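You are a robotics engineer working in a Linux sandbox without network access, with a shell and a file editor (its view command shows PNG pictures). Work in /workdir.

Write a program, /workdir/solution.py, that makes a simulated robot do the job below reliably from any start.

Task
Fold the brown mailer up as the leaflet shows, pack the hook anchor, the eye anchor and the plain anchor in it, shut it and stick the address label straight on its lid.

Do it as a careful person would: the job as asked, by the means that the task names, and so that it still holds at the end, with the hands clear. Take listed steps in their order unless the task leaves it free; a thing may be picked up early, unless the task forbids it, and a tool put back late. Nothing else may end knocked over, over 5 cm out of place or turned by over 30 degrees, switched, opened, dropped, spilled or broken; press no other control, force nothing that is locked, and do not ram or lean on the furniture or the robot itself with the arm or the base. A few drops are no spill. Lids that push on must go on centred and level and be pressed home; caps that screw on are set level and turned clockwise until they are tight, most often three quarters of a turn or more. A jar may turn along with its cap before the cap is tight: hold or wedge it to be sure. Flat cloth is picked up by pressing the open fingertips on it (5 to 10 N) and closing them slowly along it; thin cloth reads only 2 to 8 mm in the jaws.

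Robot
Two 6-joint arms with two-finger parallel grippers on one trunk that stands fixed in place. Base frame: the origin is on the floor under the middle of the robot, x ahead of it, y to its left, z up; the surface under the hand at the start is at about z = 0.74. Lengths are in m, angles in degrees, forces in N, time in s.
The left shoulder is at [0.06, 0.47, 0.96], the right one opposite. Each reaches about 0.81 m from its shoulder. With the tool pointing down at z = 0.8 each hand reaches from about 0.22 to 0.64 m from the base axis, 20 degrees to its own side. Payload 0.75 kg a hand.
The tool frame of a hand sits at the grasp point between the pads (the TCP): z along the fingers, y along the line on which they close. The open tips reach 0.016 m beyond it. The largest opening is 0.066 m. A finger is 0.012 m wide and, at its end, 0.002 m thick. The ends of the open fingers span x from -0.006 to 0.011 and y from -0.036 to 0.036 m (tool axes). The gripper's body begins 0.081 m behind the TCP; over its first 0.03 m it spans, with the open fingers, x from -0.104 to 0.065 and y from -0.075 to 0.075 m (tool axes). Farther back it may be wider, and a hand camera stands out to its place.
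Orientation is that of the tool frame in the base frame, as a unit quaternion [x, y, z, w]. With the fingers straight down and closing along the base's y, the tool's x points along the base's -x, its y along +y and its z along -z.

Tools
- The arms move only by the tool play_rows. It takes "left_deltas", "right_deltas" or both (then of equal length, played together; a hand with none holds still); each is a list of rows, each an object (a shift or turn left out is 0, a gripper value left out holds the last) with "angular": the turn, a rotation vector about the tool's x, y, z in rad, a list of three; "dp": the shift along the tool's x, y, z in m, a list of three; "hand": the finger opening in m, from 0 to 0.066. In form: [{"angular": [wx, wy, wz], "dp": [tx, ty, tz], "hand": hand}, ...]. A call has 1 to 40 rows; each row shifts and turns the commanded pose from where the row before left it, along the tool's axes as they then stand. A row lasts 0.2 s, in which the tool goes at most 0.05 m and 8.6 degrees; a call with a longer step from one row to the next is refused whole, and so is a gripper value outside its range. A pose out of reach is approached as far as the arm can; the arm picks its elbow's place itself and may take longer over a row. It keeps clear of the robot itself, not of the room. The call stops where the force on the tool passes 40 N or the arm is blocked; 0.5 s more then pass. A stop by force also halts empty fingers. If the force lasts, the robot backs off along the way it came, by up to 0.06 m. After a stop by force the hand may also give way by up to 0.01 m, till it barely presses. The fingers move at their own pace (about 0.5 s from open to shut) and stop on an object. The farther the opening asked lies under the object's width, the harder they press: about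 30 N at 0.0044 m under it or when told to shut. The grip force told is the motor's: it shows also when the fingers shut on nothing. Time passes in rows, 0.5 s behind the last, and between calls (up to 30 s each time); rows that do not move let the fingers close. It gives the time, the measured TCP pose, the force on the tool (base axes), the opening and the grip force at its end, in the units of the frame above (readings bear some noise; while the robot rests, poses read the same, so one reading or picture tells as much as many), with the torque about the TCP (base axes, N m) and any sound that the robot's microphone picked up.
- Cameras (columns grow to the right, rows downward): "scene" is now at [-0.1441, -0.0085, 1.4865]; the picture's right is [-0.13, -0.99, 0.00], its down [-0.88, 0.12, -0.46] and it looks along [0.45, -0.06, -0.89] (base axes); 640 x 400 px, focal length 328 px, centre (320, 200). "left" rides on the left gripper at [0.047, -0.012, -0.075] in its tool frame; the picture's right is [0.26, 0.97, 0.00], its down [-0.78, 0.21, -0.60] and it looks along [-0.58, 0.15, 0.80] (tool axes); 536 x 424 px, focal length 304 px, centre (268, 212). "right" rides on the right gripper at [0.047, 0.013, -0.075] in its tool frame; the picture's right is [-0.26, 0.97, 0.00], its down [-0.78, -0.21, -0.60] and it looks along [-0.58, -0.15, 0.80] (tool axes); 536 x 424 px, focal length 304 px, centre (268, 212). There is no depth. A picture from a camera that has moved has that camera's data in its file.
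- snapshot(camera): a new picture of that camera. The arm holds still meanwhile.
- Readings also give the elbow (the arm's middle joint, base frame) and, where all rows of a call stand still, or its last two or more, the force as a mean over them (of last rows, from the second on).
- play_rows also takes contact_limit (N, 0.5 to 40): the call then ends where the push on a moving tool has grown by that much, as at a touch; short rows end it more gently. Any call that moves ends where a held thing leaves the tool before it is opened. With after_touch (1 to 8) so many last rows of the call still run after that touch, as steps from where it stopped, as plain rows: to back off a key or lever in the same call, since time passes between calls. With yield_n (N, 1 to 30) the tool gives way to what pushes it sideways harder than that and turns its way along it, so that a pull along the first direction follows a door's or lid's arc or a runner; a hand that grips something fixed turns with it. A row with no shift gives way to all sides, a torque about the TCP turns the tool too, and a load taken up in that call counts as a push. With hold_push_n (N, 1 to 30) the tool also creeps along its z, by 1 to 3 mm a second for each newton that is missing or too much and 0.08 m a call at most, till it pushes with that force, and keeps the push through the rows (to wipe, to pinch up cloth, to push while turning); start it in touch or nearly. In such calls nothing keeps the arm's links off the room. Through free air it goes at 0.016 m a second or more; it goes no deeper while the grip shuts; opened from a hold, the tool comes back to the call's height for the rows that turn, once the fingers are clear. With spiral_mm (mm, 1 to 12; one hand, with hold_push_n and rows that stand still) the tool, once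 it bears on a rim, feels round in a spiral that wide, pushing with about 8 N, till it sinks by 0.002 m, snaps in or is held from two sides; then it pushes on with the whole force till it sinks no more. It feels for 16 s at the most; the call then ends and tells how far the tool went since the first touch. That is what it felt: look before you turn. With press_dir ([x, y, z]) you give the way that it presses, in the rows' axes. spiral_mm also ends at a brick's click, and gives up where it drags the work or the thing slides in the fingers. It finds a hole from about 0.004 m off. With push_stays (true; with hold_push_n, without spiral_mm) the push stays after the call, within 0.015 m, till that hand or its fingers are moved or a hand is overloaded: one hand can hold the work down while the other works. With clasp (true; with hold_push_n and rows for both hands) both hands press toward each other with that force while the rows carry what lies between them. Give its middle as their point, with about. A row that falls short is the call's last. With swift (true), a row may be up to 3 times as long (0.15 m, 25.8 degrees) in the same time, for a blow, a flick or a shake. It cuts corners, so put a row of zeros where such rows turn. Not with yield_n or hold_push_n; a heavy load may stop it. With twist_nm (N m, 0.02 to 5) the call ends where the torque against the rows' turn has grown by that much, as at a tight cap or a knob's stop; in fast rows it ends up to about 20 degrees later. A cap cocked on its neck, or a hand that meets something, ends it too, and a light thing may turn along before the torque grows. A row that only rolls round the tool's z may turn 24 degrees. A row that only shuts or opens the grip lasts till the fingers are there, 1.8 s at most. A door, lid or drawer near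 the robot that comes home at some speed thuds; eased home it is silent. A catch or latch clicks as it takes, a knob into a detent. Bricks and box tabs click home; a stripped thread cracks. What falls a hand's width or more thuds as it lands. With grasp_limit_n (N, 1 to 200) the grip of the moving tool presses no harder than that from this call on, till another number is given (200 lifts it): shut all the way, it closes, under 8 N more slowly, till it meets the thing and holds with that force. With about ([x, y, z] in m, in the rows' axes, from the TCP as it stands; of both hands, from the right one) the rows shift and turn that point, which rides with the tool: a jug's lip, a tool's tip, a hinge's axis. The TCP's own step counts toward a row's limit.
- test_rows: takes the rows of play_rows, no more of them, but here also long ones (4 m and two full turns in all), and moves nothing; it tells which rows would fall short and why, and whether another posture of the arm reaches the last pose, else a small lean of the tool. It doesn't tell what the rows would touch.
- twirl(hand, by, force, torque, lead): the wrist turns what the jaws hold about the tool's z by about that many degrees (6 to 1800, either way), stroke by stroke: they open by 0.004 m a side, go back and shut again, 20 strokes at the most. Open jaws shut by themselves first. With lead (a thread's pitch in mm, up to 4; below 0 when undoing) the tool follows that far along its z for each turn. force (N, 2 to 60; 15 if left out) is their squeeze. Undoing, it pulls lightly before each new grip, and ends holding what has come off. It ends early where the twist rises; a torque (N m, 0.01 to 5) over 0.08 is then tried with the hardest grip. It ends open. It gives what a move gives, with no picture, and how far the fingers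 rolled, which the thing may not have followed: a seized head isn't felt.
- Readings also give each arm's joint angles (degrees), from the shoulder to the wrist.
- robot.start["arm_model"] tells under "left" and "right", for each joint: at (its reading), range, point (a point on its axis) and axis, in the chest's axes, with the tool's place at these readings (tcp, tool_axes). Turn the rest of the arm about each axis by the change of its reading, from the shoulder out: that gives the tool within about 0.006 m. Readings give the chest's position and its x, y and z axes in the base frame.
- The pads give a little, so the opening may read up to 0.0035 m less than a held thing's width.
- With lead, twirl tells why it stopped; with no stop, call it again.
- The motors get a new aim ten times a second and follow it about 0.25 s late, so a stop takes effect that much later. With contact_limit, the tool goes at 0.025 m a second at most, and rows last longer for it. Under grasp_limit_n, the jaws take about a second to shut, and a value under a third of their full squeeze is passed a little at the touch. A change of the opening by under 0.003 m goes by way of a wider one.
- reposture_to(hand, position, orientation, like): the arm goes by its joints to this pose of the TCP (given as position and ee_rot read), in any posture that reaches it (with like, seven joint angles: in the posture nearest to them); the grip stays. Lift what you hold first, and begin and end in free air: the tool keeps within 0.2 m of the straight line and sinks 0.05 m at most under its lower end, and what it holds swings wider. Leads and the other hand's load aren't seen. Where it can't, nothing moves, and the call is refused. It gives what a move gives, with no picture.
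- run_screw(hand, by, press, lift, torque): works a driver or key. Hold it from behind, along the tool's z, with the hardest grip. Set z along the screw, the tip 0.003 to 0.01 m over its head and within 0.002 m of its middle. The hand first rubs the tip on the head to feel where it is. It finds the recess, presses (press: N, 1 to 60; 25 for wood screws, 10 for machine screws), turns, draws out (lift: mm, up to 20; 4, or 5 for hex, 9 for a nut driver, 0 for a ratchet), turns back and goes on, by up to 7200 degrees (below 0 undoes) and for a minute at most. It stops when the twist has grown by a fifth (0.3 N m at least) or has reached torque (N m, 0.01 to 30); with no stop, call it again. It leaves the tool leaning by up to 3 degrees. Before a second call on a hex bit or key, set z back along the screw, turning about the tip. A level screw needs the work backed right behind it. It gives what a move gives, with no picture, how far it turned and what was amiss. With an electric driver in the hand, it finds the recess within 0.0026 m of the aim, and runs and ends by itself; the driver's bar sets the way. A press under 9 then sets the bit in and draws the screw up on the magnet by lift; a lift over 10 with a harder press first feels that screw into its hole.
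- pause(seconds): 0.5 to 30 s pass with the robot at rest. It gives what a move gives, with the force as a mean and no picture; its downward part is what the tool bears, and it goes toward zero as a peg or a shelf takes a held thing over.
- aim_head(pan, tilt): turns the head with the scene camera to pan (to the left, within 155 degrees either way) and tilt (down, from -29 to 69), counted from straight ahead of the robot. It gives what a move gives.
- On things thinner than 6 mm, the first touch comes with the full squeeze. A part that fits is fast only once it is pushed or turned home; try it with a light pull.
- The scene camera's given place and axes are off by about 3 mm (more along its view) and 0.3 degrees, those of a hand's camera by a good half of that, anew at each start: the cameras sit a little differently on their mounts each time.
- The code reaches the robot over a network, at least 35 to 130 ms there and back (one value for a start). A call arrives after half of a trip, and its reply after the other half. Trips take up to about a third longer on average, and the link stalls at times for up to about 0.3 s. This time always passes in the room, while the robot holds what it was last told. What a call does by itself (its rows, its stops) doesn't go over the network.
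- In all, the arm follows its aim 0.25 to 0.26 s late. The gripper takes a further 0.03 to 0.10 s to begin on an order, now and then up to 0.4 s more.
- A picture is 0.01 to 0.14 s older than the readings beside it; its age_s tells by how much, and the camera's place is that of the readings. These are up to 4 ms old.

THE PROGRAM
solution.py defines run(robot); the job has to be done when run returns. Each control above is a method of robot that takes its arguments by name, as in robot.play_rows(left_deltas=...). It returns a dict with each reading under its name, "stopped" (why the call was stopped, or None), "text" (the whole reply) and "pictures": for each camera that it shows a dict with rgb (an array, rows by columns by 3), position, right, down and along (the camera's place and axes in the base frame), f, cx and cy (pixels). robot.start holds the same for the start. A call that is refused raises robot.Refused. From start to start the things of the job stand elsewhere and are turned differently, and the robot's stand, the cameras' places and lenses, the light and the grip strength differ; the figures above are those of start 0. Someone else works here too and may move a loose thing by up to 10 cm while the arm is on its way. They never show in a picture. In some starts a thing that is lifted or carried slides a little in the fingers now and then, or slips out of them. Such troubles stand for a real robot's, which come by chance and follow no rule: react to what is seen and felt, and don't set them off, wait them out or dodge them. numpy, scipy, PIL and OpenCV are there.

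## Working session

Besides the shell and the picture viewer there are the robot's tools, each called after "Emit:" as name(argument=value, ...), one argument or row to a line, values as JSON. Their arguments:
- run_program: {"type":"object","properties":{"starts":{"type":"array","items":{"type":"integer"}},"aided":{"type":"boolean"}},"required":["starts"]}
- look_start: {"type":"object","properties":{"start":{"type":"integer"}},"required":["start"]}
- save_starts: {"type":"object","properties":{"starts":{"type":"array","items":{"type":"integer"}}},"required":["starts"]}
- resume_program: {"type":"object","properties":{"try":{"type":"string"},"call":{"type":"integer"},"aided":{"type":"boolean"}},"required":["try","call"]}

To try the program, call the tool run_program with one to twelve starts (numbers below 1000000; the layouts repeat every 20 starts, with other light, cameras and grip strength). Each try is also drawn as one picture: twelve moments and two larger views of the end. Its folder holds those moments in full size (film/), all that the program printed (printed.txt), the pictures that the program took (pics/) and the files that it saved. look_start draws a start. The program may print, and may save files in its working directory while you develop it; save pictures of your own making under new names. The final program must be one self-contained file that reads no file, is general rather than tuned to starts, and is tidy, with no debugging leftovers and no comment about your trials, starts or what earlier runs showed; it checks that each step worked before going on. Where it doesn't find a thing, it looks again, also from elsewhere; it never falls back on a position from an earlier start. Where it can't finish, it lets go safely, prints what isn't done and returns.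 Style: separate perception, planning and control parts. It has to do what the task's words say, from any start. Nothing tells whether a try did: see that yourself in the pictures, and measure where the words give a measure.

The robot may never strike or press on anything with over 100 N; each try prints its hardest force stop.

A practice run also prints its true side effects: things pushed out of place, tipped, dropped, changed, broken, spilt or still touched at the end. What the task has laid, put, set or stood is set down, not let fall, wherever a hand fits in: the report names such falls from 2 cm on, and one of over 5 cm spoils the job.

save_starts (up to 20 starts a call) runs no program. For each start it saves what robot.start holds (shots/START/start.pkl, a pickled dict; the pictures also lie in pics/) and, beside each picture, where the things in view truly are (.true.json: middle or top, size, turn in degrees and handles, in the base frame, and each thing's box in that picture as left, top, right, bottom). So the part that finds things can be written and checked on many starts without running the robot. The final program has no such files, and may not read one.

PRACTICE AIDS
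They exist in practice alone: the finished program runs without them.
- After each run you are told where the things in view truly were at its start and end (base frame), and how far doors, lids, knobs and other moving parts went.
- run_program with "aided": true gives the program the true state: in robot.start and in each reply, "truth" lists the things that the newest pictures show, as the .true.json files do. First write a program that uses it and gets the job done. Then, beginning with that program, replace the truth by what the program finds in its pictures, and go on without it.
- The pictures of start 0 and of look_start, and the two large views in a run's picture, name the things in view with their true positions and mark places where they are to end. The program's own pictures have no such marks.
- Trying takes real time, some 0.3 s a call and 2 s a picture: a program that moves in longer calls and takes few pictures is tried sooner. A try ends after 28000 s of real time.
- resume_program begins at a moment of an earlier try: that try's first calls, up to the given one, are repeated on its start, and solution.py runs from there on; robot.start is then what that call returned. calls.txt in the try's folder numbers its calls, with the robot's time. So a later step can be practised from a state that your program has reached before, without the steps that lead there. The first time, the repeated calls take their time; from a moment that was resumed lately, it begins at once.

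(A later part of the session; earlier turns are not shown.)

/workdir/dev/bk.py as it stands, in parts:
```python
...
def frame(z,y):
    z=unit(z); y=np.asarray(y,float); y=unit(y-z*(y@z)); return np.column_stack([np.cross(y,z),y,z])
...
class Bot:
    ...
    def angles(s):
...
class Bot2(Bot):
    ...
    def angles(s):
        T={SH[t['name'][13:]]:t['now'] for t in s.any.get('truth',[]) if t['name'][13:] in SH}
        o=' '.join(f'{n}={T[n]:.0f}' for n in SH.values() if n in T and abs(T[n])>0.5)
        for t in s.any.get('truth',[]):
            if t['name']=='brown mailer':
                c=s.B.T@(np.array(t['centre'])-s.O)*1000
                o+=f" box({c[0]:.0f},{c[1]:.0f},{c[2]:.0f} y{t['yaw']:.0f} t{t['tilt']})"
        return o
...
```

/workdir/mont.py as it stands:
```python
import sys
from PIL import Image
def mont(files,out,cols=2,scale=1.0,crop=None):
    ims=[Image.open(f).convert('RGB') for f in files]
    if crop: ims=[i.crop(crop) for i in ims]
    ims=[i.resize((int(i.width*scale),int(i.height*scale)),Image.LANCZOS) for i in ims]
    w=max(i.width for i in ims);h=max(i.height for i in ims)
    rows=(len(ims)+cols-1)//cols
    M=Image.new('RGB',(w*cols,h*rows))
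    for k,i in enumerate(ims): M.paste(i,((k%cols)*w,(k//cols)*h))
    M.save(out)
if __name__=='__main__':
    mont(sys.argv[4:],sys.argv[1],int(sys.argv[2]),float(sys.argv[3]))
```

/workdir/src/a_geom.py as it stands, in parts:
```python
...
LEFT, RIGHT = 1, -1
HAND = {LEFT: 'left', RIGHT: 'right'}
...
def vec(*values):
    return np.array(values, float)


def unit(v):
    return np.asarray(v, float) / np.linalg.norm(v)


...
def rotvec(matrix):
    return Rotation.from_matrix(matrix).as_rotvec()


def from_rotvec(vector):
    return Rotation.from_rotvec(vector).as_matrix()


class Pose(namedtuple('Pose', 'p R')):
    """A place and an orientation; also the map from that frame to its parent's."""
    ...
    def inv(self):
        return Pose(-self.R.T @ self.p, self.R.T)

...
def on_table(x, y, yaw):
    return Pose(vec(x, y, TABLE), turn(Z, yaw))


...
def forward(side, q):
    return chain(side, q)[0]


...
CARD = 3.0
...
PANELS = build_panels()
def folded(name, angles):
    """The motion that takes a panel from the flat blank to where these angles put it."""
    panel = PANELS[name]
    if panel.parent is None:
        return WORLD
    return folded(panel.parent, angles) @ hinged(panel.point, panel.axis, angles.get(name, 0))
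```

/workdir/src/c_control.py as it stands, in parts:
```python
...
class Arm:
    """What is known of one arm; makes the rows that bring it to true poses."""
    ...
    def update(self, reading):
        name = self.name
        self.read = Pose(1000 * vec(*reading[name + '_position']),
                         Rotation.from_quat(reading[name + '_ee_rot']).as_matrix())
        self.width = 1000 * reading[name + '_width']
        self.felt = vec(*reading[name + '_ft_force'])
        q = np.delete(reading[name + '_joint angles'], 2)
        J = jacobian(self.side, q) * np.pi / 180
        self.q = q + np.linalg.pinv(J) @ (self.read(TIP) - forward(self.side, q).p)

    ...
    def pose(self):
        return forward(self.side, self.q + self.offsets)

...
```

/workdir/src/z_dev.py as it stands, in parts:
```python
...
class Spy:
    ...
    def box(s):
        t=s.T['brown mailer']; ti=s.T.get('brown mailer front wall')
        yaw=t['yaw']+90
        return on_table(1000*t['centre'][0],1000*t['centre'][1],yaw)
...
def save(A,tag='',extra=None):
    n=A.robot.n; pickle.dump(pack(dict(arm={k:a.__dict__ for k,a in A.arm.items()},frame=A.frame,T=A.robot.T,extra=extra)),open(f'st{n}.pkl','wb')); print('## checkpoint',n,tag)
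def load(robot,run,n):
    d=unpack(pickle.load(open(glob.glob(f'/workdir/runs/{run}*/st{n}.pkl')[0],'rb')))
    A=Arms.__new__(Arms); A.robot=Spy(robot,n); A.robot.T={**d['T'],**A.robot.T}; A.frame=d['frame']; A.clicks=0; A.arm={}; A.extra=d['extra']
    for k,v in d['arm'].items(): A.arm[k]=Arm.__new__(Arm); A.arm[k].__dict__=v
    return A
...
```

Emit:
resume_program(
  try="015_start18",
  call=7,
  aided=true,
)

```text
start 18: the program ran to its end; ended at 46 s after 47 calls; force stops 1, the hardest at 40 N; side effects: none; picture: runs/017_start18/film.png
truly, at the start (base frame, m): brown mailer middle [0.323, -0.007, 0.741], turned -89.0 degrees; hook anchor middle [0.396, -0.319, 0.755], turned -90.0 degrees; brown mailer inside top [0.327, -0.006, 0.743], turned -89.0 degrees; eye anchor middle [0.461, -0.319, 0.755], turned -90.0 degrees; plain anchor middle [0.527, -0.3, 0.756], turned -90.0 degrees; address label middle [0.493, 0.302, 0.815], turned -59.0 degrees; brown mailer left outer wall middle [0.321, 0.121, 0.741], turned to -0.0 degrees (shut 90.0, open 0.0); brown mailer left wall top middle [0.321, 0.153, 0.741], turned to 0.0 degrees (shut 90.0, open 0.0); brown mailer left back ear middle [0.406, 0.114, 0.741], turned to 0.0 degrees (shut 90.0, open 0.0); brown mailer left inner wall middle [0.321, 0.185, 0.741], turned to 0.0 degrees (shut 90.0, open 0.0); brown mailer left front ear middle [0.237, 0.112, 0.741], turned to -0.0 degrees (shut 90.0, open 0.0); brown mailer back wall middle [0.408, -0.006, 0.741], turned to -0.0 degrees (shut 90.0, open 0.0); brown mailer front wall middle [0.237, -0.007, 0.741], turned to 0.0 degrees (shut 90.0, open 0.0); brown mailer left lid wing middle [0.492, 0.104, 0.741], turned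 to 0.0 degrees (shut 90.0, open 0.0); brown mailer lid middle [0.492, -0.005, 0.741], turned to -0.0 degrees (shut 90.0, open 0.0); brown mailer right inner wall middle [0.325, -0.198, 0.741], turned to 0.0 degrees (shut 90.0, open 0.0)
truly, at the end (base frame, m): brown mailer middle [0.281, 0.022, 0.742], turned -90.0 degrees; hook anchor middle [0.396, -0.319, 0.755], turned -90.0 degrees; brown mailer inside top [0.285, 0.022, 0.743], turned -90.0 degrees; eye anchor middle [0.461, -0.319, 0.755], turned -90.0 degrees; plain anchor middle [0.527, -0.3, 0.756], turned -90.0 degrees; address label middle [0.493, 0.302, 0.815], turned -59.0 degrees; brown mailer front wall middle [0.195, 0.023, 0.742], turned to 0.5 degrees (shut 90.0, open 0.0); brown mailer right back ear middle [0.364, -0.098, 0.742], turned to 0.0 degrees (shut 90.0, open 0.0); brown mailer left outer wall middle [0.281, 0.149, 0.742], turned to 0.0 degrees (shut 90.0, open 0.0); brown mailer right lid wing middle [0.45, -0.087, 0.742], turned to 0.3 degrees (shut 90.0, open 0.0); brown mailer left wall top middle [0.282, 0.182, 0.742], turned to 0.0 degrees (shut 90.0, open 0.0); brown mailer right outer wall middle [0.28, -0.106, 0.742], turned to 0.2 degrees (shut 90.0, open 0.0); brown mailer right wall top middle [0.279, -0.138, 0.742], turned to -0.1 degrees (shut 90.0, open 0.0); brown mailer right inner wall middle [0.279, -0.17, 0.742], turned to -0.1 degrees (shut 90.0, open 0.0); brown mailer back wall middle [0.366, 0.021, 0.742], turned to -0.0 degrees (shut 90.0, open 0.0); brown mailer left inner wall middle [0.282, 0.214, 0.742], turned to 0.0 degrees (shut 90.0, open 0.0)
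truly, parts that move: brown mailer left outer wall turns from 90 (shut) to 0 (open) degrees: -0 at the start, -0 to 1 on the way, 0 at the end; brown mailer left wall top turns from 90 (shut) to 0 (open) degrees: 0 at the start, 0 to 0.1 on the way, 0 at the end; brown mailer left back ear turns from 90 (shut) to 0 (open) degrees: 0 at the start, 0 to 0.3 on the way, 0.3 at the end; brown mailer left inner wall turns from 90 (shut) to 0 (open) degrees: 0 at the start, 0 to 0 on the way, 0 at the end; brown mailer left front ear turns from 90 (shut) to 0 (open) degrees: -0 at the start, -0 to -0 on the way, 0 at the end; brown mailer back wall turns from 90 (shut) to 0 (open) degrees: -0 at the start, -0 to 0.1 on the way, -0 at the end; brown mailer front wall turns from 90 (shut) to 0 (open) degrees: 0 at the start, 0 to 0.6 on the way, 0.5 at the end; brown mailer left lid wing turns from 90 (shut) to 0 (open) degrees: 0 at the start, 0 to 0 on the way, 0 at the end
8 l0 l(-19,37,7) e(0,0,2) F(6,-12,12) w65.8 |  box(0,0,1 y-1 t0)
10 r0 r(82,-131,91) e(2,-2,-0) F(-8,-6,2) w66.0 |  box(0,0,2 y-1 t0)
12 r1 r(80,-131,26) e(-0,-2,0) F(1,2,3) w66.0 |  box(-1,0,2 y-1 t0)
14 r2 r(80,-131,19) e(-0,-2,-2) F(-1,1,4) w66.0 |  box(-1,0,2 y-1 t0)
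16 r3 r(80,-132,11) e(-0,-3,-1) F(-4,-3,6) w65.8 |  box(-1,1,2 y-1 t0)
18 r4 r(79,-132,10) e(-1,-3,-2) F(-6,-2,13) w65.1 |  box(-1,1,2 y-1 t0)
20 r5 r(79,-131,12) e(-1,-2,-1) F(3,-8,17) w66.2 |  box(-1,1,2 y-1 t0)
22 r6 r(78,-134,9) e(-2,-5,-3) F(-8,7,14) w64.2 |  box(-1,1,2 y-1 t0)
24 r7 r(80,-134,10) e(-0,-5,-2) F(-10,2,19) w65.7 |  box(-1,1,2 y-1 t0)
26 r8 r(78,-133,11) e(-2,-4,-1) F(8,1,12) w65.8 |  box(-1,1,2 y-1 t0)
28 r9 r(79,-134,10) e(-1,-5,-2) F(-4,-2,12) w65.0 |  box(-1,2,2 y-1 t0)
30 r10 r(80,-132,90) e(1,1,-0) F(0,-0,-5) w65.9 |  box(-1,2,2 y-1 t0)
32 l1 l(-19,40,7) e(-0,3,2) F(-3,1,16) w65.6 |  box(-1,2,2 y-1 t0)
34 l2 l(-19,41,7) e(-0,4,2) F(-4,-4,20) w65.6 |  box(-1,3,2 y-1 t0)
36 l3 l(-18,46,7) e(1,9,2) F(-3,-10,23) w66.1 |  box(0,8,2 y-1 t0)
  !! 37 stopped in row 3 (left hand): the force on the tool passed its limit at 40 N (the readings are from after the  []
38 l4 l(-18,43,7) e(0,0,0) F(-2,2,2) w65.8 |  box(0,4,2 y-1 t0)
40 l5 l(-23,38,7) e(-5,-5,-0) F(3,5,12) w65.7 |  box(-2,0,1 y0 t0)
42 l6 l(-17,44,7) e(1,1,0) F(-7,-5,16) w66.1 |  box(3,7,2 y-1 t0)
44 l7 l(3,55,8) e(21,12,1) F(-10,-0,19) w66.1 |  box(20,14,2 y-2 t0)
46 l8 l(-12,55,7) e(7,12,-0) F(9,9,24) w65.5 |  box(8,12,1 y-2 t0)
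  !! 47  ["left hand out of reach, approached as far as the arm can: row 1 (row 1: the arm would meet the robot's body; short by 0.003 m and 0.0 degrees)"]
48 l9 l(-31,46,7) e(0,0,0) F(10,2,20) w66.1 |  box(-8,3,1 y-1 t0)
  !! 49  ["left hand out of reach, approached as far as the arm can: row 1 (row 1: the arm would meet the robot's body; short by 0.005 m and 1.0 degrees)"]
50 l10 l(-31,46,7) e(0,0,0) F(12,-2,21) w66.1 |  box(-8,3,1 y-1 t0)
52 l11 l(-51,47,9) e(-20,1,-11) F(8,-5,5) w66.1 |  box(-25,1,1 y-1 t0)
54 l12 l(-90,54,61) e(-39,7,-29) F(6,-7,-5) w66.1 |  box(-33,4,2 y0 t0)
```

```bash
cd /workdir/runs/017*; python3 ../../mont.py ../../v/a.png 3 1 r0.png r1.png r4.png l0.png l11.png l12.png
```

```text
(no output)
```

View /workdir/v/a.png

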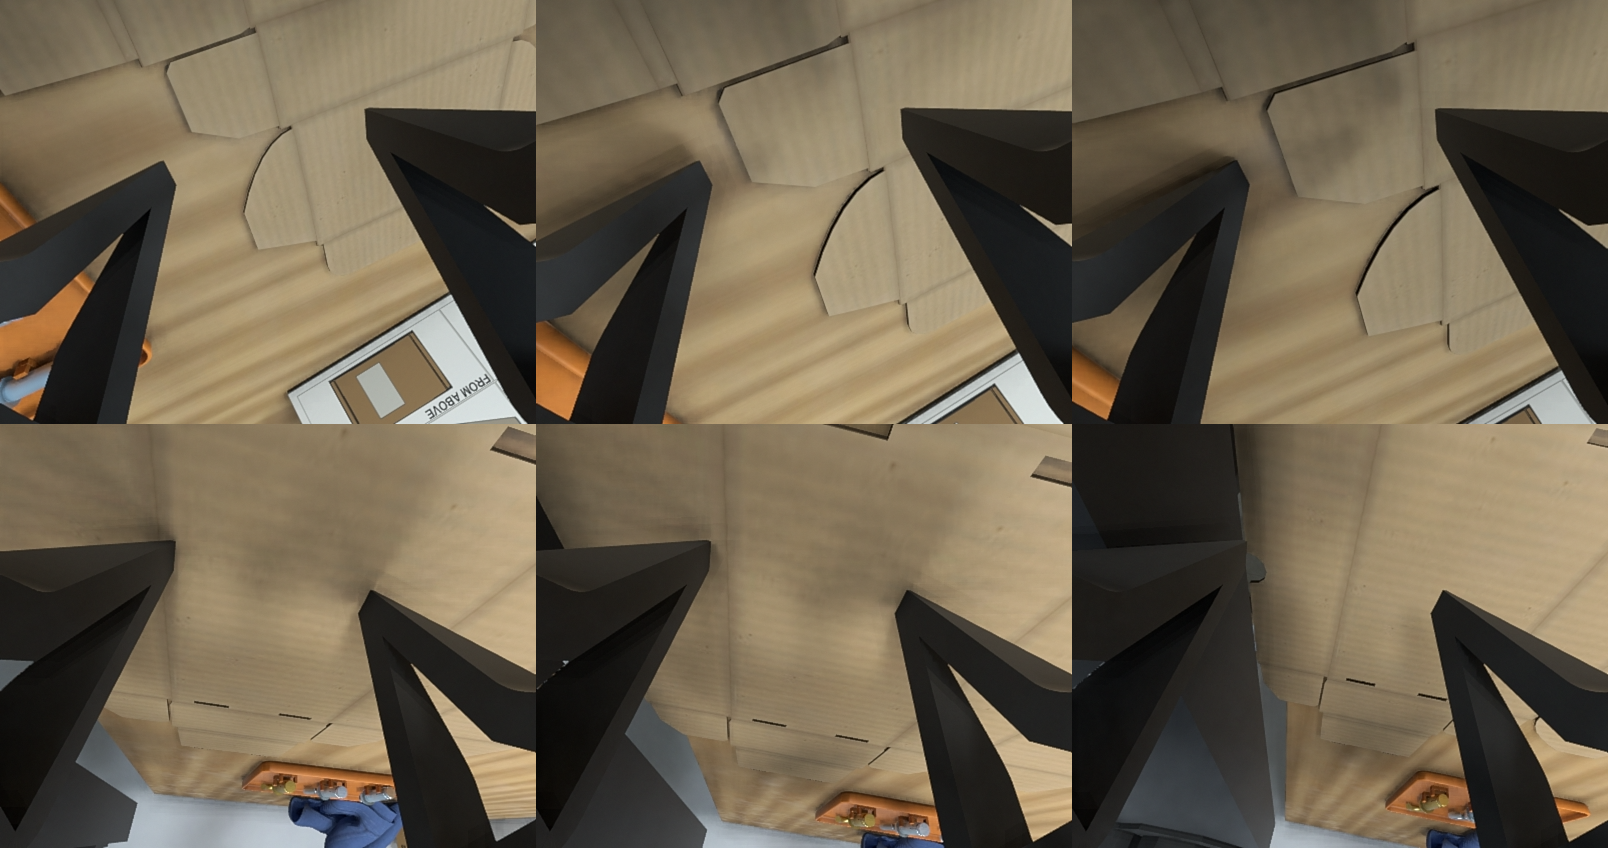

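```bash
cd /workdir; cat > src/b_percept.py <<'E'


# ======================================================================================
# Perception
# ======================================================================================

class View:
    """A picture with its camera, whose pose is in the base frame."""

    def __init__(self, picture):
        axes = np.column_stack([picture[key] for key in ('right', 'down', 'along')])
        self.pose = Pose(1000 * vec(*picture['position']), Rotation.from_matrix(axes).as_matrix())
        self.f, self.centre = picture['f'], vec(picture['cx'], picture['cy']) - 0.5
        self.rgb = np.asarray(picture['rgb'])[..., :3].astype(np.float32)
        log = np.log(self.rgb + 6)
        self.light = log.mean(2)
        self.warmth = log[..., 0] - log[..., 2]
        smooth = cv2.GaussianBlur(self.rgb, (0, 0), 1)
        black = (smooth.max(2) < 75) & (smooth[..., 0] < 1.25 * smooth[..., 2] + 14)
        black = cv2.morphologyEx(black.astype(np.uint8), cv2.MORPH_OPEN, np.ones((7, 7)))
        self.robot = cv2.dilate(black, np.ones((9, 9))).astype(np.float32)

    def pixels(self, points):
        """Pixels of points given in the camera's frame."""
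        return points[..., :2] / np.maximum(points[..., 2:], 1) * self.f + self.centre

    def project(self, points):
        return self.pixels(self.pose.inv(points))

    def cast(self, pixels, height):
        """Where the rays through pixels meet a level plane."""
        pixels = np.asarray(pixels, float)
        rays = np.concatenate([(pixels - self.centre) / self.f, np.ones_like(pixels[..., :1])], -1)
        rays = rays @ self.pose.R.T
        return self.pose.p + rays * (height - self.pose.p[2]) / rays[..., 2:]

    @staticmethod
    def sample(image, pixels, outside=np.nan):
        flat = pixels.reshape(len(pixels), -1, 2).astype(np.float32)
        values = cv2.remap(image, flat[..., 0], flat[..., 1], cv2.INTER_LINEAR,
                           borderValue=(outside,) * 4)
        return values.reshape(pixels.shape[:-1] + image.shape[2:])


def build_marks():
    """The visible lines of each panel: (start, end, whether it is a line on the card)."""
    marks = {name: [] for name in PANELS}
    for name, panel in PANELS.items():
        creases = [other for key, other in PANELS.items() if name in (key, other.parent)
                   and other.parent is not None]
        outline = np.c_[panel.outline, np.full(len(panel.outline), CARD / 2)]
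        if np.cross(outline, np.roll(outline, -1, 0))[:, 2].sum() < 0:
            outline = outline[::-1]
        for a, b in zip(outline, np.roll(outline, -1, 0)):
            on = [c for c in creases
                  if np.abs(np.cross(np.array([a, b]) - c.point, c.axis)).max() < 0.1]
            if not on or on[0] is panel:
                marks[name].append((a, b, bool(on)))
    for u in (-1, 1):
        for v in (-92, 92):
            marks['base'].append((vec(19 * u, v, CARD / 2), vec(40 * u, v, CARD / 2), True))
    return marks


MARKS = build_marks()


def hidden(points, eye, angles, owners):
    """Which points of the mailer another of its panels hides from the eye."""
    result = np.zeros(len(points), bool)
    for index, (name, panel) in enumerate(PANELS.items()):
        flat = folded(name, angles).inv
        p, e = flat(points) - CARD / 2 * Z, flat(eye) - CARD / 2 * Z
        crosses = (p[:, 2] * e[2] < 0) & (owners != index)
        for i in np.flatnonzero(crosses & ~result):
            hit = p[i] + (e - p[i]) * p[i, 2] / (p[i, 2] - e[2])
            result[i] = cv2.pointPolygonTest(panel.outline.astype(np.float32),
                                             (hit[0], hit[1]), True) > -1.5
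    return result


class Probes:
    """Short pieces of the mailer's lines, and how the picture looks across each of them."""

    def __init__(self, view, seen, angles, reach, panels):
        """`seen` is the mailer's pose in the camera's frame; `reach` is in pixels."""
        self.view, self.names = view, list(PANELS)
        eye, rows = seen.inv.p, []
        for name in panels:
            place = folded(name, angles)
            face = np.sign(place.inv(eye)[2] - CARD / 2)
            for a, b, ridge in MARKS[name]:
                along, length = unit(b - a), np.linalg.norm(b - a)
                share = np.linspace(0, 1, int(length) + 2)[:, None]
                dense = a + share * (b - a) + face * CARD / 2 * Z
                local = seen(place(dense))
                pixels = view.pixels(local)
                walked = np.r_[0, np.cumsum(np.linalg.norm(np.diff(pixels, axis=0), axis=1))]
                cell = np.floor(walked / max(walked[-1], 1) * 0.999 * round(walked[-1] / 14))
                for k in np.unique(cell) if walked[-1] > 7 else ():
                    i = int(np.median(np.flatnonzero(cell == k)))
                    if local[i, 2] > 30 and (np.abs(pixels[i] / view.centre - 1) < 1).all():
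                        rows.append((self.names.index(name), dense[i], along, ridge))
        self.count = len(rows)
        if not rows:
            return
        self.owner, self.flat, along, self.ridge = map(np.array, zip(*rows))
        points = self.place(self.flat, angles)
        self.origin = view.pixels(seen(points))
        tangent = view.pixels(seen(self.place(self.flat + 0.5 * along, angles))) - self.origin
        tangent /= np.linalg.norm(tangent, axis=1, keepdims=True)
        self.normal = tangent @ [[0, 1], [-1, 0]]
        outward = view.pixels(seen(self.place(self.flat + np.cross(along, Z), angles)))
        self.normal *= np.sign(((outward - self.origin) * self.normal).sum(1))[:, None]
        rim = view.pixels(seen(self.place(self.flat * [1, 1, -1] + CARD * Z, angles)))
        shows_rim = ((rim - self.origin) * self.normal).sum(1) > 1.5
        self.offsets = np.arange(-reach - 6, reach + 6.1, 0.5)
        grid = (self.origin[:, None, None] + self.offsets[:, None, None] * self.normal[:, None, None]
                + np.linspace(-6, 6, 7)[:, None] * tangent[:, None, None])
        self.free = ((view.sample(view.robot, grid, 1).max(2) < 0.5)
                     & ~hidden(points, eye, angles, self.owner)[:, None])
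        self.strength = self.respond(grid, shows_rim) * ndimage.minimum_filter1d(self.free, 9, 1)

    def place(self, flat, angles):
        points = np.empty_like(flat)
        for index in np.unique(self.owner):
            points[self.owner == index] = folded(self.names[index], angles)(flat[self.owner == index])
        return points

    def respond(self, grid, shows_rim):
        """0 to 1 across each piece: how much it looks like a dark line, or like an edge."""
        light, warmth = (self.view.sample(image, grid, 0).mean(2)
                         for image in (self.view.light, self.view.warmth))
        line = ndimage.gaussian_filter1d(light, 7, 1) - ndimage.gaussian_filter1d(light, 2, 1)
        step, tint = (ndimage.gaussian_filter1d(x, 2.2, 1, order=1) for x in (light, warmth))
        step = np.where(shows_rim[:, None] & (step > 0), 0, step)
        raw = np.where(self.ridge[:, None], line / 0.02, np.hypot(step / 0.012, tint / 0.010))
        peaks = (raw == ndimage.maximum_filter1d(raw, 5, 1)) & (raw > 0.3)
        return peaks * raw ** 2 / (1 + raw ** 2)

    def shifts(self, seen, angles):
        """How far each piece lies from where it was probed, across its line."""
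        pixels = self.view.pixels(seen(self.place(self.flat, angles)))
        return ((pixels - self.origin) * self.normal).sum(1)

    def match(self, shifts, spread):
        """The likeliest line near each piece, and the belief in it."""
        near = self.strength * np.exp(-0.5 * ((self.offsets - shifts[:, None]) / spread) ** 2)
        total = near.sum(1)
        return (near @ self.offsets) / np.maximum(total, 1e-9), total / (total + 0.15)

    def score(self, shifts, spread=1.5):
        """How well each piece lies on a line; NaN where the picture can't tell."""
        near = self.strength * np.exp(-0.5 * ((self.offsets - shifts[:, None]) / spread) ** 2)
        index = np.clip(np.searchsorted(self.offsets, shifts), 0, len(self.offsets) - 1)
        return np.where(self.free[np.arange(self.count), index], near.max(1), np.nan)


def nudged(pose, x):
    """A pose shifted by x[:3] and turned by x[3:6] in its own axes."""
    return pose @ Pose(x[:3], from_rotvec(np.radians(x[3:6])))


def slope(function, x, h=0.01):
    base = function(x)
    return np.column_stack([(function(x + h * e) - base) / h for e in np.eye(len(x))])


Fit = namedtuple('Fit', 'x information score pieces')


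def track(view, seen, angles, prior, loose=(), panels=PANELS, start=None, spreads=(10, 5, 2.5)):
    """Fits the mailer to a picture: a nudge of `seen`, then changes of the loose creases.

    `prior` is the covariance of these."""
    def state(x):
        changed = {name: angles.get(name, 0) + d for name, d in zip(loose, x[6:])}
        return nudged(seen, x), {**angles, **changed}

    x = np.zeros(len(prior)) if start is None else start
    stiffness = np.linalg.inv(prior)
    for spread in spreads:
        probes = Probes(view, *state(x), round(2.5 * spread), panels)
        if probes.count < 8:
            return Fit(x, 0 * prior, 0, 0)
        x0, J = x, slope(lambda y: probes.shifts(*state(y)), x)
        for width in np.geomspace(spread, 0.5 * spread, 8):
            found, belief = probes.match(J @ (x - x0), width)
            information = J.T * belief @ J / max(2.0, 0.6 * width) ** 2
            pull = J.T * belief @ (found + J @ x0) / max(2.0, 0.6 * width) ** 2
            x = np.linalg.solve(information + stiffness, pull)
    scores = probes.score(J @ (x - x0))
    pieces = int(np.isfinite(scores).sum())
    return Fit(x, information, np.nansum(scores) / max(pieces, 1), pieces)
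E
cat > dev/pv.py <<'E'
import sys,pickle,time,glob,json
from PIL import Image
for f in ('a_geom','b_percept','c_control'): exec(open(f'/workdir/src/{f}.py').read())
np.set_printoptions(precision=1,suppress=True,linewidth=200)
DQ18={LEFT:vec(-0.06,-0.24,0.36,1.01,-0.74,3.28),RIGHT:vec(0.38,0.39,-0.31,-1.88,0.39,1.56)}
def draw(view,seen,angles,sc=1,panels=PANELS):
    im=cv2.resize(view.rgb.astype(np.uint8),None,fx=sc,fy=sc,interpolation=cv2.INTER_CUBIC)
    P=Probes(view,seen,angles,4,panels)
    if P.count:
        s=P.score(np.zeros(P.count))
        for o,k in zip(P.origin,s):
            if np.isfinite(k): cv2.circle(im,tuple(np.round((o+.5)*sc-.5).astype(int)),1,(0,255,0) if k>.3 else (255,0,0),-1)
    return im
def grid(ims,cols,out='/workdir/v/a.png'):
    h=max(i.shape[0] for i in ims);w=max(i.shape[1] for i in ims)
    ims=[np.pad(i,((0,h-i.shape[0]),(0,w-i.shape[1]),(0,0))) for i in ims]
    while len(ims)%cols: ims.append(ims[0]*0)
    Image.fromarray(np.vstack([np.hstack(ims[i:i+cols]) for i in range(0,len(ims),cols)])).save(out)
def tbox(truth):
    for t in truth:
        if t['name']=='brown mailer': return on_table(1000*t['centre'][0],1000*t['centre'][1],t['yaw']+90)
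E
cat > dev/t2.py <<'E'
exec(open('/workdir/dev/pv.py').read())
ims=[]
for side,ns in ((RIGHT,[f'r{i}' for i in range(11)]),(LEFT,[f'l{i}' for i in range(13)])):
  for n in ns:
    d=pickle.load(open(f'/workdir/runs/017_start18/{n}.pkl','rb')); Q=pickle.load(open(f'/workdir/runs/017_start18/{n}_q.pkl','rb'))
    v=View(d['pic']); q=d['q'][side]; mount=forward(side,q).inv@v.pose
    tip=forward(side,q+DQ18[side]); box=tbox(d['truth']); seen=(tip@mount).inv@box
    t=time.time(); f=track(v,seen,{},np.diag(vec(6,6,4,2,2,2)**2),spreads=(16,8,4,2.5)); t=time.time()-t
    s2=nudged(seen,f.x); true=s2.inv@mount.inv; pred=box.inv@tip
    print(n,f'{f.score:.2f} {f.pieces} {t:.2f}s','tip',true.p,'err',true.p-pred.p,'rot',np.degrees(rotvec(true.R@pred.R.T)),'defl',Q['qc']-Q['q'],'F',Q['felt'],'sd',np.sqrt(np.diag(np.linalg.inv(f.information+1e-6*np.eye(6)))))
    if n in('r0','r1','r4','l0','l5','l12'): ims.append(draw(v,s2,{}))
  print(mount.p)
grid(ims,3)
E
python3 dev/t2.py
```

```text
r0 0.68 122 0.51s tip [  86.4 -129.2   92.6] err [2.3 0.2 1.6] rot [-0.2  0.1 -0.5] defl [-0.5  0.3 -0.2  1.1 -0.5 -1.1] F [-7.8 -6.   1.7] sd [0.3 0.3 1.2 0.3 0.4 0.1]
r1 0.67 118 0.66s tip [  84.3 -129.9   27.4] err [ 1.3 -0.3  1.8] rot [ 0.2  0.1 -0.6] defl [-0.4  0.5  0.7  1.2 -0.6 -1.2] F [0.6 1.6 3. ] sd [0.3 0.2 1.4 0.5 0.3 0.1]
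r2 0.65 117 0.66s tip [  84.2 -130.    20.2] err [ 1.4 -0.7  1.6] rot [ 0.2  0.1 -0.6] defl [-0.3  0.3  0.6  1.1 -0.5 -1.1] F [-0.8  0.7  3.7] sd [0.3 0.2 1.4 0.6 0.2 0.1]
r3 0.65 120 0.66s tip [  84.4 -130.9   13.1] err [1.5 0.4 1.9] rot [ 0.2  0.1 -0.6] defl [ 0.   0.5  0.4  0.5 -0.4 -0.8] F [-4.4 -3.2  5.8] sd [0.3 0.2 1.6 0.7 0.2 0.1]
r4 0.69 120 0.68s tip [  83.6 -130.9   12.3] err [1.5 0.2 1.9] rot [ 0.3  0.1 -0.6] defl [-0.3  1.2  1.3 -0.2 -0.4 -0.8] F [-5.7 -1.6 12.8] sd [0.3 0.2 1.4 0.6 0.2 0.1]
r5 0.65 125 0.67s tip [  84.4 -131.1   13.3] err [ 1.7 -0.3  1.8] rot [ 0.1  0.1 -0.6] defl [ 2.5  1.1  0.8  1.9 -1.  -0.4] F [ 2.8 -8.4 16.7] sd [0.3 0.2 1.5 0.6 0.2 0.1]
r6 0.65 125 0.66s tip [  82.8 -132.9   11.5] err [1.4 0.6 2.2] rot [ 0.2  0.1 -0.6] defl [-3.2  1.3  2.  -1.  -0.3 -1.3] F [-7.6  6.7 14.3] sd [0.3 0.2 1.4 0.6 0.2 0.1]
r7 0.66 124 0.68s tip [  84.2 -133.2   12.3] err [ 1.3 -0.1  2.1] rot [ 0.1  0.  -0.5] defl [-2.9  1.1  0.7 -0.5 -2.2 -1.1] F [-9.7  1.6 18.7] sd [0.3 0.2 1.4 0.6 0.2 0.1]
r8 0.66 124 0.58s tip [  83.5 -133.1   12.3] err [ 1.9 -0.3  1.5] rot [ 0.1  0.  -0.5] defl [2.3 1.5 1.7 1.4 1.2 0.1] F [ 7.9  0.7 12. ] sd [0.3 0.2 1.4 0.6 0.2 0.1]
r9 0.66 124 0.48s tip [  83.8 -133.6   12.2] err [1.7 0.7 1.8] rot [ 0.2  0.1 -0.5] defl [-0.2  1.3  1.2  0.4 -0.6 -0.5] F [-3.5 -1.8 12.2] sd [0.3 0.2 1.4 0.6 0.2 0.1]
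r10 0.66 123 0.49s tip [  85.8 -131.8   90.3] err [2.4 1.2 0.6] rot [ 0.1 -0.1 -0.5] defl [-0.3 -1.3  0.2  0.5 -0.6 -0.2] F [ 0.3 -0.2 -5.2] sd [0.3 0.3 1.2 0.3 0.4 0.1]
[ 45.9  11.8 -91.7]
l0 0.68 96 0.46s tip [-19.9  39.9   7. ] err [-0.6  3.2  0.1] rot [-0.2 -0.4 -0.5] defl [-0.6  1.3  2.  -0.5  0.5 -0.9] F [  6. -12.  12.] sd [0.2 0.3 0.3 0.1 0.2 0.2]
l1 0.69 95 0.36s tip [-19.9  36.9   6.8] err [-1.  -0.8 -0.2] rot [ 0.1 -0.5 -0.4] defl [-0.2  2.2  1.3 -1.   0.6 -0.7] F [-2.6  1.1 16. ] sd [0.2 0.4 0.3 0.1 0.2 0.2]
l2 0.67 98 0.34s tip [-19.6  40.2   6.8] err [-0.5  2.7  0. ] rot [-0.1 -0.4 -0.3] defl [-1.5  2.4  1.8 -2.5  1.  -0.6] F [-4.  -4.4 19.9] sd [0.2 0.3 0.3 0.1 0.2 0.2]
l3 0.67 98 0.35s tip [-19.7  39.9   6.9] err [-1.   2.3  0.1] rot [-0.1 -0.4  0.3] defl [-2.6  2.8  2.2 -2.8  1.  -0.7] F [ -2.6 -10.1  22.6] sd [0.2 0.2 0.3 0.1 0.2 0.2]
l4 0.68 101 0.33s tip [-19.9  37.1   6.5] err [-0.8 -1.6 -0.1] rot [ 0.2 -0.5 -0.3] defl [-0. -0.  0.  0. -0.  0.] F [-2.3  1.8  1.8] sd [0.2 0.3 0.3 0.1 0.2 0.2]
l5 0.66 96 0.34s tip [-22.3  39.6   6.6] err [-0.9  2.1 -0. ] rot [-0.1 -0.4  0.2] defl [2.  1.4 0.2 0.6 0.2 0.2] F [ 2.7  4.8 12.3] sd [0.2 0.4 0.3 0.1 0.2 0.2]
l6 0.66 96 0.36s tip [-21.9  40.2   7.4] err [-1.   3.4  0.3] rot [-0.1 -0.4 -0. ] defl [-2.9  1.9  1.  -1.5  0.  -0.3] F [-6.7 -4.9 16.5] sd [0.2 0.3 0.3 0.1 0.2 0.2]
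l7 0.68 98 0.38s tip [-19.4  39.5   8.3] err [-0.9 -1.   0.2] rot [ 0.3 -0.5  0. ] defl [-3.1  1.9  0.7 -1.  -0.9 -0.5] F [-10.   -0.1  18.9] sd [0.2 0.2 0.3 0.1 0.2 0.2]
l8 0.63 106 0.33s tip [-22.2  44.7   6.6] err [-1.1  2.9  0.1] rot [-0.  -0.4 -0.4] defl [ 3.7  2.2  1.6  1.4  0.8 -0.3] F [ 8.8  8.6 23.8] sd [0.2 0.3 0.3 0.1 0.2 0.2]
l9 0.62 108 0.38s tip [-25.3  44.5   7.1] err [-1.8  2.4  0.1] rot [-0.1 -0.4  0.3] defl [-0.  -0.   0.   0.2 -0.1 -0.1] F [10.5  2.2 20.1] sd [0.2 0.3 0.3 0.1 0.2 0.2]
l10 0.62 109 0.37s tip [-25.3  44.6   7.1] err [-1.6  2.5  0. ] rot [-0.1 -0.4  0.3] defl [-0.  -0.   0.   0.2 -0.  -0. ] F [12.5 -2.2 20.8] sd [0.2 0.3 0.3 0.1 0.2 0.2]
l11 0.61 116 0.44s tip [-27.9  47.5   8.7] err [-0.8  2.1  0.2] rot [-0.2 -0.5 -0.2] defl [-1.9 -2.  -0.2  0.1 -0.9  0. ] F [ 8.5 -5.1  4.8] sd [0.2 0.2 0.3 0.1 0.2 0.1]
l12 0.66 86 0.30s tip [-58.4  51.8  61.2] err [-1.1  1.5  0.6] rot [-0.1 -0.4  0.2] defl [-3.1 -3.8 -0.5 -0.5 -2.   0.3] F [ 5.5 -7.1 -5.1] sd [0.2 0.6 0.6 0.2 0.3 0.2]
[ 44.7 -12.5 -91.8]
```

View /workdir/v/a.png

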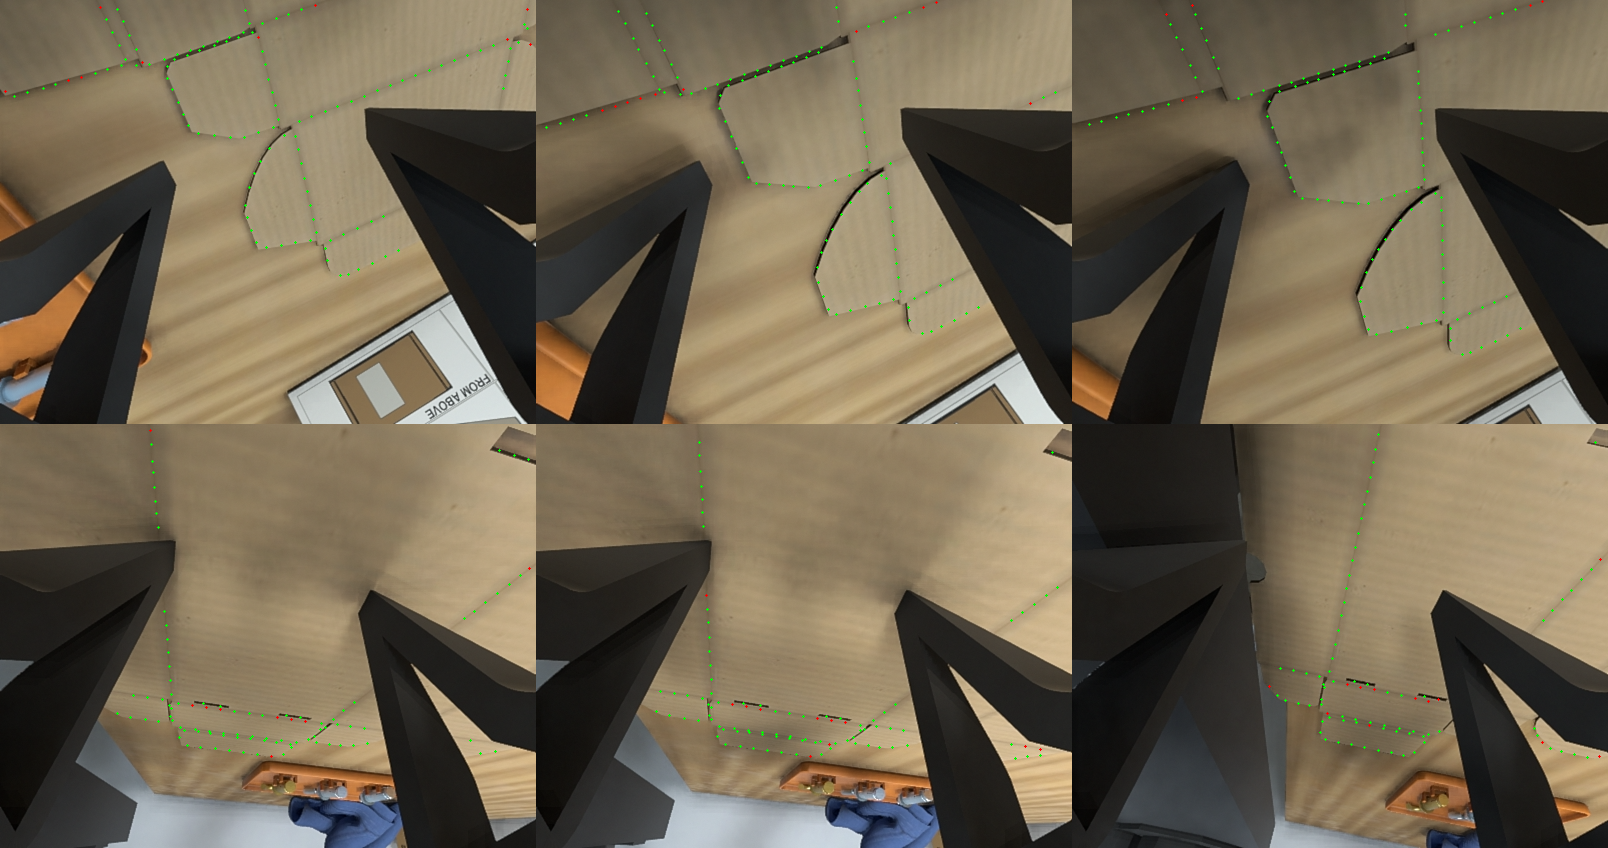

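```bash
cd /workdir; cat > dev/t3.py <<'E'
exec(open('/workdir/dev/pv.py').read())
for side in (LEFT,RIGHT):
  h=HAND[side]; M=[]; ims=[]
  for s in range(20):
    d=pickle.load(open(f'shots/{s}/start.pkl','rb')); v=View(d['pictures'][h]); a=Arm(side,d); m=a.read.inv@v.pose
    M.append(np.r_[m.p,np.degrees(rotvec(m.R))])
    g=cv2.GaussianBlur(v.rgb.max(2),(0,0),1)<70
    o=[]
    for x0,x1 in ((120,260),(300,420)):
        ys,xs=np.nonzero(g[90:260,x0:x1]); o+=[xs.max()+x0 if x0<200 else xs.min()+x0]
    print(h,s,np.round(M[-1],2),round(v.f,1),v.centre,round(a.width,2),o)
    if s<8: ims.append(cv2.resize(v.rgb[80:220,130:410].astype(np.uint8),None,fx=1.4,fy=1.4))
  np.set_printoptions(precision=2); print(np.mean(M,0),np.std(M,0))
  if side==LEFT: all=ims
grid(all+ims,4)
E
python3 dev/t3.py
```

```text
left 0 [ 47.  -12.3 -75.5 -31.1 -24.   72.4] 304.5 [267.5 211.5] 66.1 [np.int64(173), np.int64(306)]
left 1 [ 47.1 -12.5 -75.5 -31.2 -24.   72.5] 304.5 [267.5 211.5] 66.1 [np.int64(170), np.int64(344)]
left 2 [ 47.1 -12.7 -75.3 -31.3 -23.9  72.4] 304.5 [267.5 211.5] 66.2 [np.int64(173), np.int64(319)]
left 3 [ 47.2 -12.4 -75.6 -31.2 -24.1  72.3] 304.5 [267.5 211.5] 65.9 [np.int64(170), np.int64(363)]
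left 4 [ 47.1 -12.6 -75.8 -31.1 -23.9  72.3] 304.5 [267.5 211.5] 65.9 [np.int64(173), np.int64(360)]
left 5 [ 47.  -12.1 -75.3 -31.1 -23.9  72.4] 304.5 [267.5 211.5] 66.0 [np.int64(173), np.int64(356)]
left 6 [ 47.2 -12.4 -75.6 -31.1 -24.1  72.5] 304.5 [267.5 211.5] 66.2 [np.int64(171), np.int64(306)]
left 7 [ 47.1 -12.5 -75.5 -31.3 -24.   72.4] 304.5 [267.5 211.5] 65.8 [np.int64(170), np.int64(300)]
left 8 [ 46.9 -12.7 -75.6 -31.2 -24.   72.5] 304.5 [267.5 211.5] 66.2 [np.int64(173), np.int64(340)]
left 9 [ 47.  -12.4 -75.7 -31.1 -23.9  72.3] 304.5 [267.5 211.5] 66.1 [np.int64(166), np.int64(334)]
left 10 [ 47.1 -12.2 -75.5 -31.1 -23.9  72.4] 304.5 [267.5 211.5] 66.0 [np.int64(167), np.int64(337)]
left 11 [ 47.4 -12.3 -75.4 -31.2 -24.1  72.4] 304.5 [267.5 211.5] 66.1 [np.int64(167), np.int64(361)]
left 12 [ 47.5 -12.5 -75.8 -31.2 -23.9  72.5] 304.5 [267.5 211.5] 66.0 [np.int64(164), np.int64(327)]
left 13 [ 47.4 -12.4 -75.7 -31.2 -24.   72.3] 304.5 [267.5 211.5] 65.7 [np.int64(169), np.int64(337)]
left 14 [ 47.3 -12.6 -75.6 -31.1 -24.   72.5] 304.5 [267.5 211.5] 65.7 [np.int64(163), np.int64(353)]
left 15 [ 47.3 -12.4 -75.6 -31.2 -23.9  72.4] 304.5 [267.5 211.5] 65.9 [np.int64(168), np.int64(345)]
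left 16 [ 47.  -12.4 -75.3 -31.1 -23.9  72.4] 304.5 [267.5 211.5] 65.9 [np.int64(170), np.int64(352)]
left 17 [ 46.8 -12.3 -75.4 -31.  -24.   72.4] 304.5 [267.5 211.5] 66.2 [np.int64(166), np.int64(335)]
left 18 [ 47.  -12.7 -75.1 -31.2 -24.1  72.5] 304.5 [267.5 211.5] 65.8 [np.int64(173), np.int64(338)]
left 19 [ 47.2 -12.5 -75.5 -31.2 -24.   72.4] 304.5 [267.5 211.5] 66.2 [np.int64(167), np.int64(350)]
[ 47.13 -12.44 -75.52 -31.16 -23.99  72.41] [0.18 0.16 0.17 0.06 0.07 0.06]
right 0 [ 46.84  13.28 -75.58 -25.76 -33.49 100.73] 304.5 [267.5 211.5] 66.1 [np.int64(243), np.int64(300)]
right 1 [ 47.36  13.15 -75.39 -25.75 -33.3  100.89] 304.5 [267.5 211.5] 65.9 [np.int64(259), np.int64(321)]
right 2 [ 47.79  12.04 -75.57 -25.68 -33.3  100.82] 304.5 [267.5 211.5] 66.4 [np.int64(259), np.int64(301)]
right 3 [ 47.99  11.94 -75.03 -25.86 -33.37 100.84] 304.5 [267.5 211.5] 66.0 [np.int64(257), np.int64(303)]
right 4 [ 46.77  12.83 -75.56 -25.74 -33.27 100.83] 304.5 [267.5 211.5] 66.2 [np.int64(246), np.int64(370)]
right 5 [ 46.72  12.09 -75.86 -25.69 -33.27 100.71] 304.5 [267.5 211.5] 66.3 [np.int64(250), np.int64(323)]
right 6 [ 48.06  11.63 -75.26 -25.66 -33.54 100.86] 304.5 [267.5 211.5] 66.0 [np.int64(259), np.int64(335)]
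right 7 [ 47.34  13.04 -75.58 -25.7  -33.36 100.93] 304.5 [267.5 211.5] 65.9 [np.int64(259), np.int64(327)]
right 8 [ 47.69  11.63 -75.48 -25.78 -33.48 100.89] 304.5 [267.5 211.5] 66.1 [np.int64(259), np.int64(300)]
right 9 [ 47.79  12.37 -75.4  -25.74 -33.43 100.85] 304.5 [267.5 211.5] 66.2 [np.int64(259), np.int64(324)]
right 10 [ 47.    11.79 -75.62 -25.64 -33.32 100.87] 304.5 [267.5 211.5] 66.0 [np.int64(252), np.int64(370)]
right 11 [ 46.04  12.21 -75.85 -25.72 -33.42 100.88] 304.5 [267.5 211.5] 65.9 [np.int64(236), np.int64(365)]
right 12 [ 46.34  13.23 -75.79 -25.68 -33.39 100.8 ] 304.5 [267.5 211.5] 65.6 [np.int64(259), np.int64(300)]
right 13 [ 46.29  12.68 -75.49 -25.73 -33.32 100.89] 304.5 [267.5 211.5] 66.2 [np.int64(259), np.int64(301)]
right 14 [ 47.62  12.08 -75.45 -25.75 -33.35 100.88] 304.5 [267.5 211.5] 66.0 [np.int64(259), np.int64(300)]
right 15 [ 46.94  13.25 -75.64 -25.75 -33.23 100.7 ] 304.5 [267.5 211.5] 66.0 [np.int64(259), np.int64(300)]
right 16 [ 47.77  12.93 -75.49 -25.7  -33.32 100.74] 304.5 [267.5 211.5] 65.9 [np.int64(255), np.int64(302)]
right 17 [ 47.98  11.74 -75.16 -25.71 -33.42 100.75] 304.5 [267.5 211.5] 66.0 [np.int64(259), np.int64(300)]
right 18 [ 48.13  12.24 -75.07 -25.8  -33.52 100.85] 304.5 [267.5 211.5] 66.0 [np.int64(258), np.int64(300)]
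right 19 [ 46.81  13.48 -75.58 -25.65 -33.45 100.78] 304.5 [267.5 211.5] 66.0 [np.int64(259), np.int64(302)]
[ 47.26  12.48 -75.49 -25.72 -33.38 100.83] [0.63 0.6  0.22 0.05 0.09 0.07]
```

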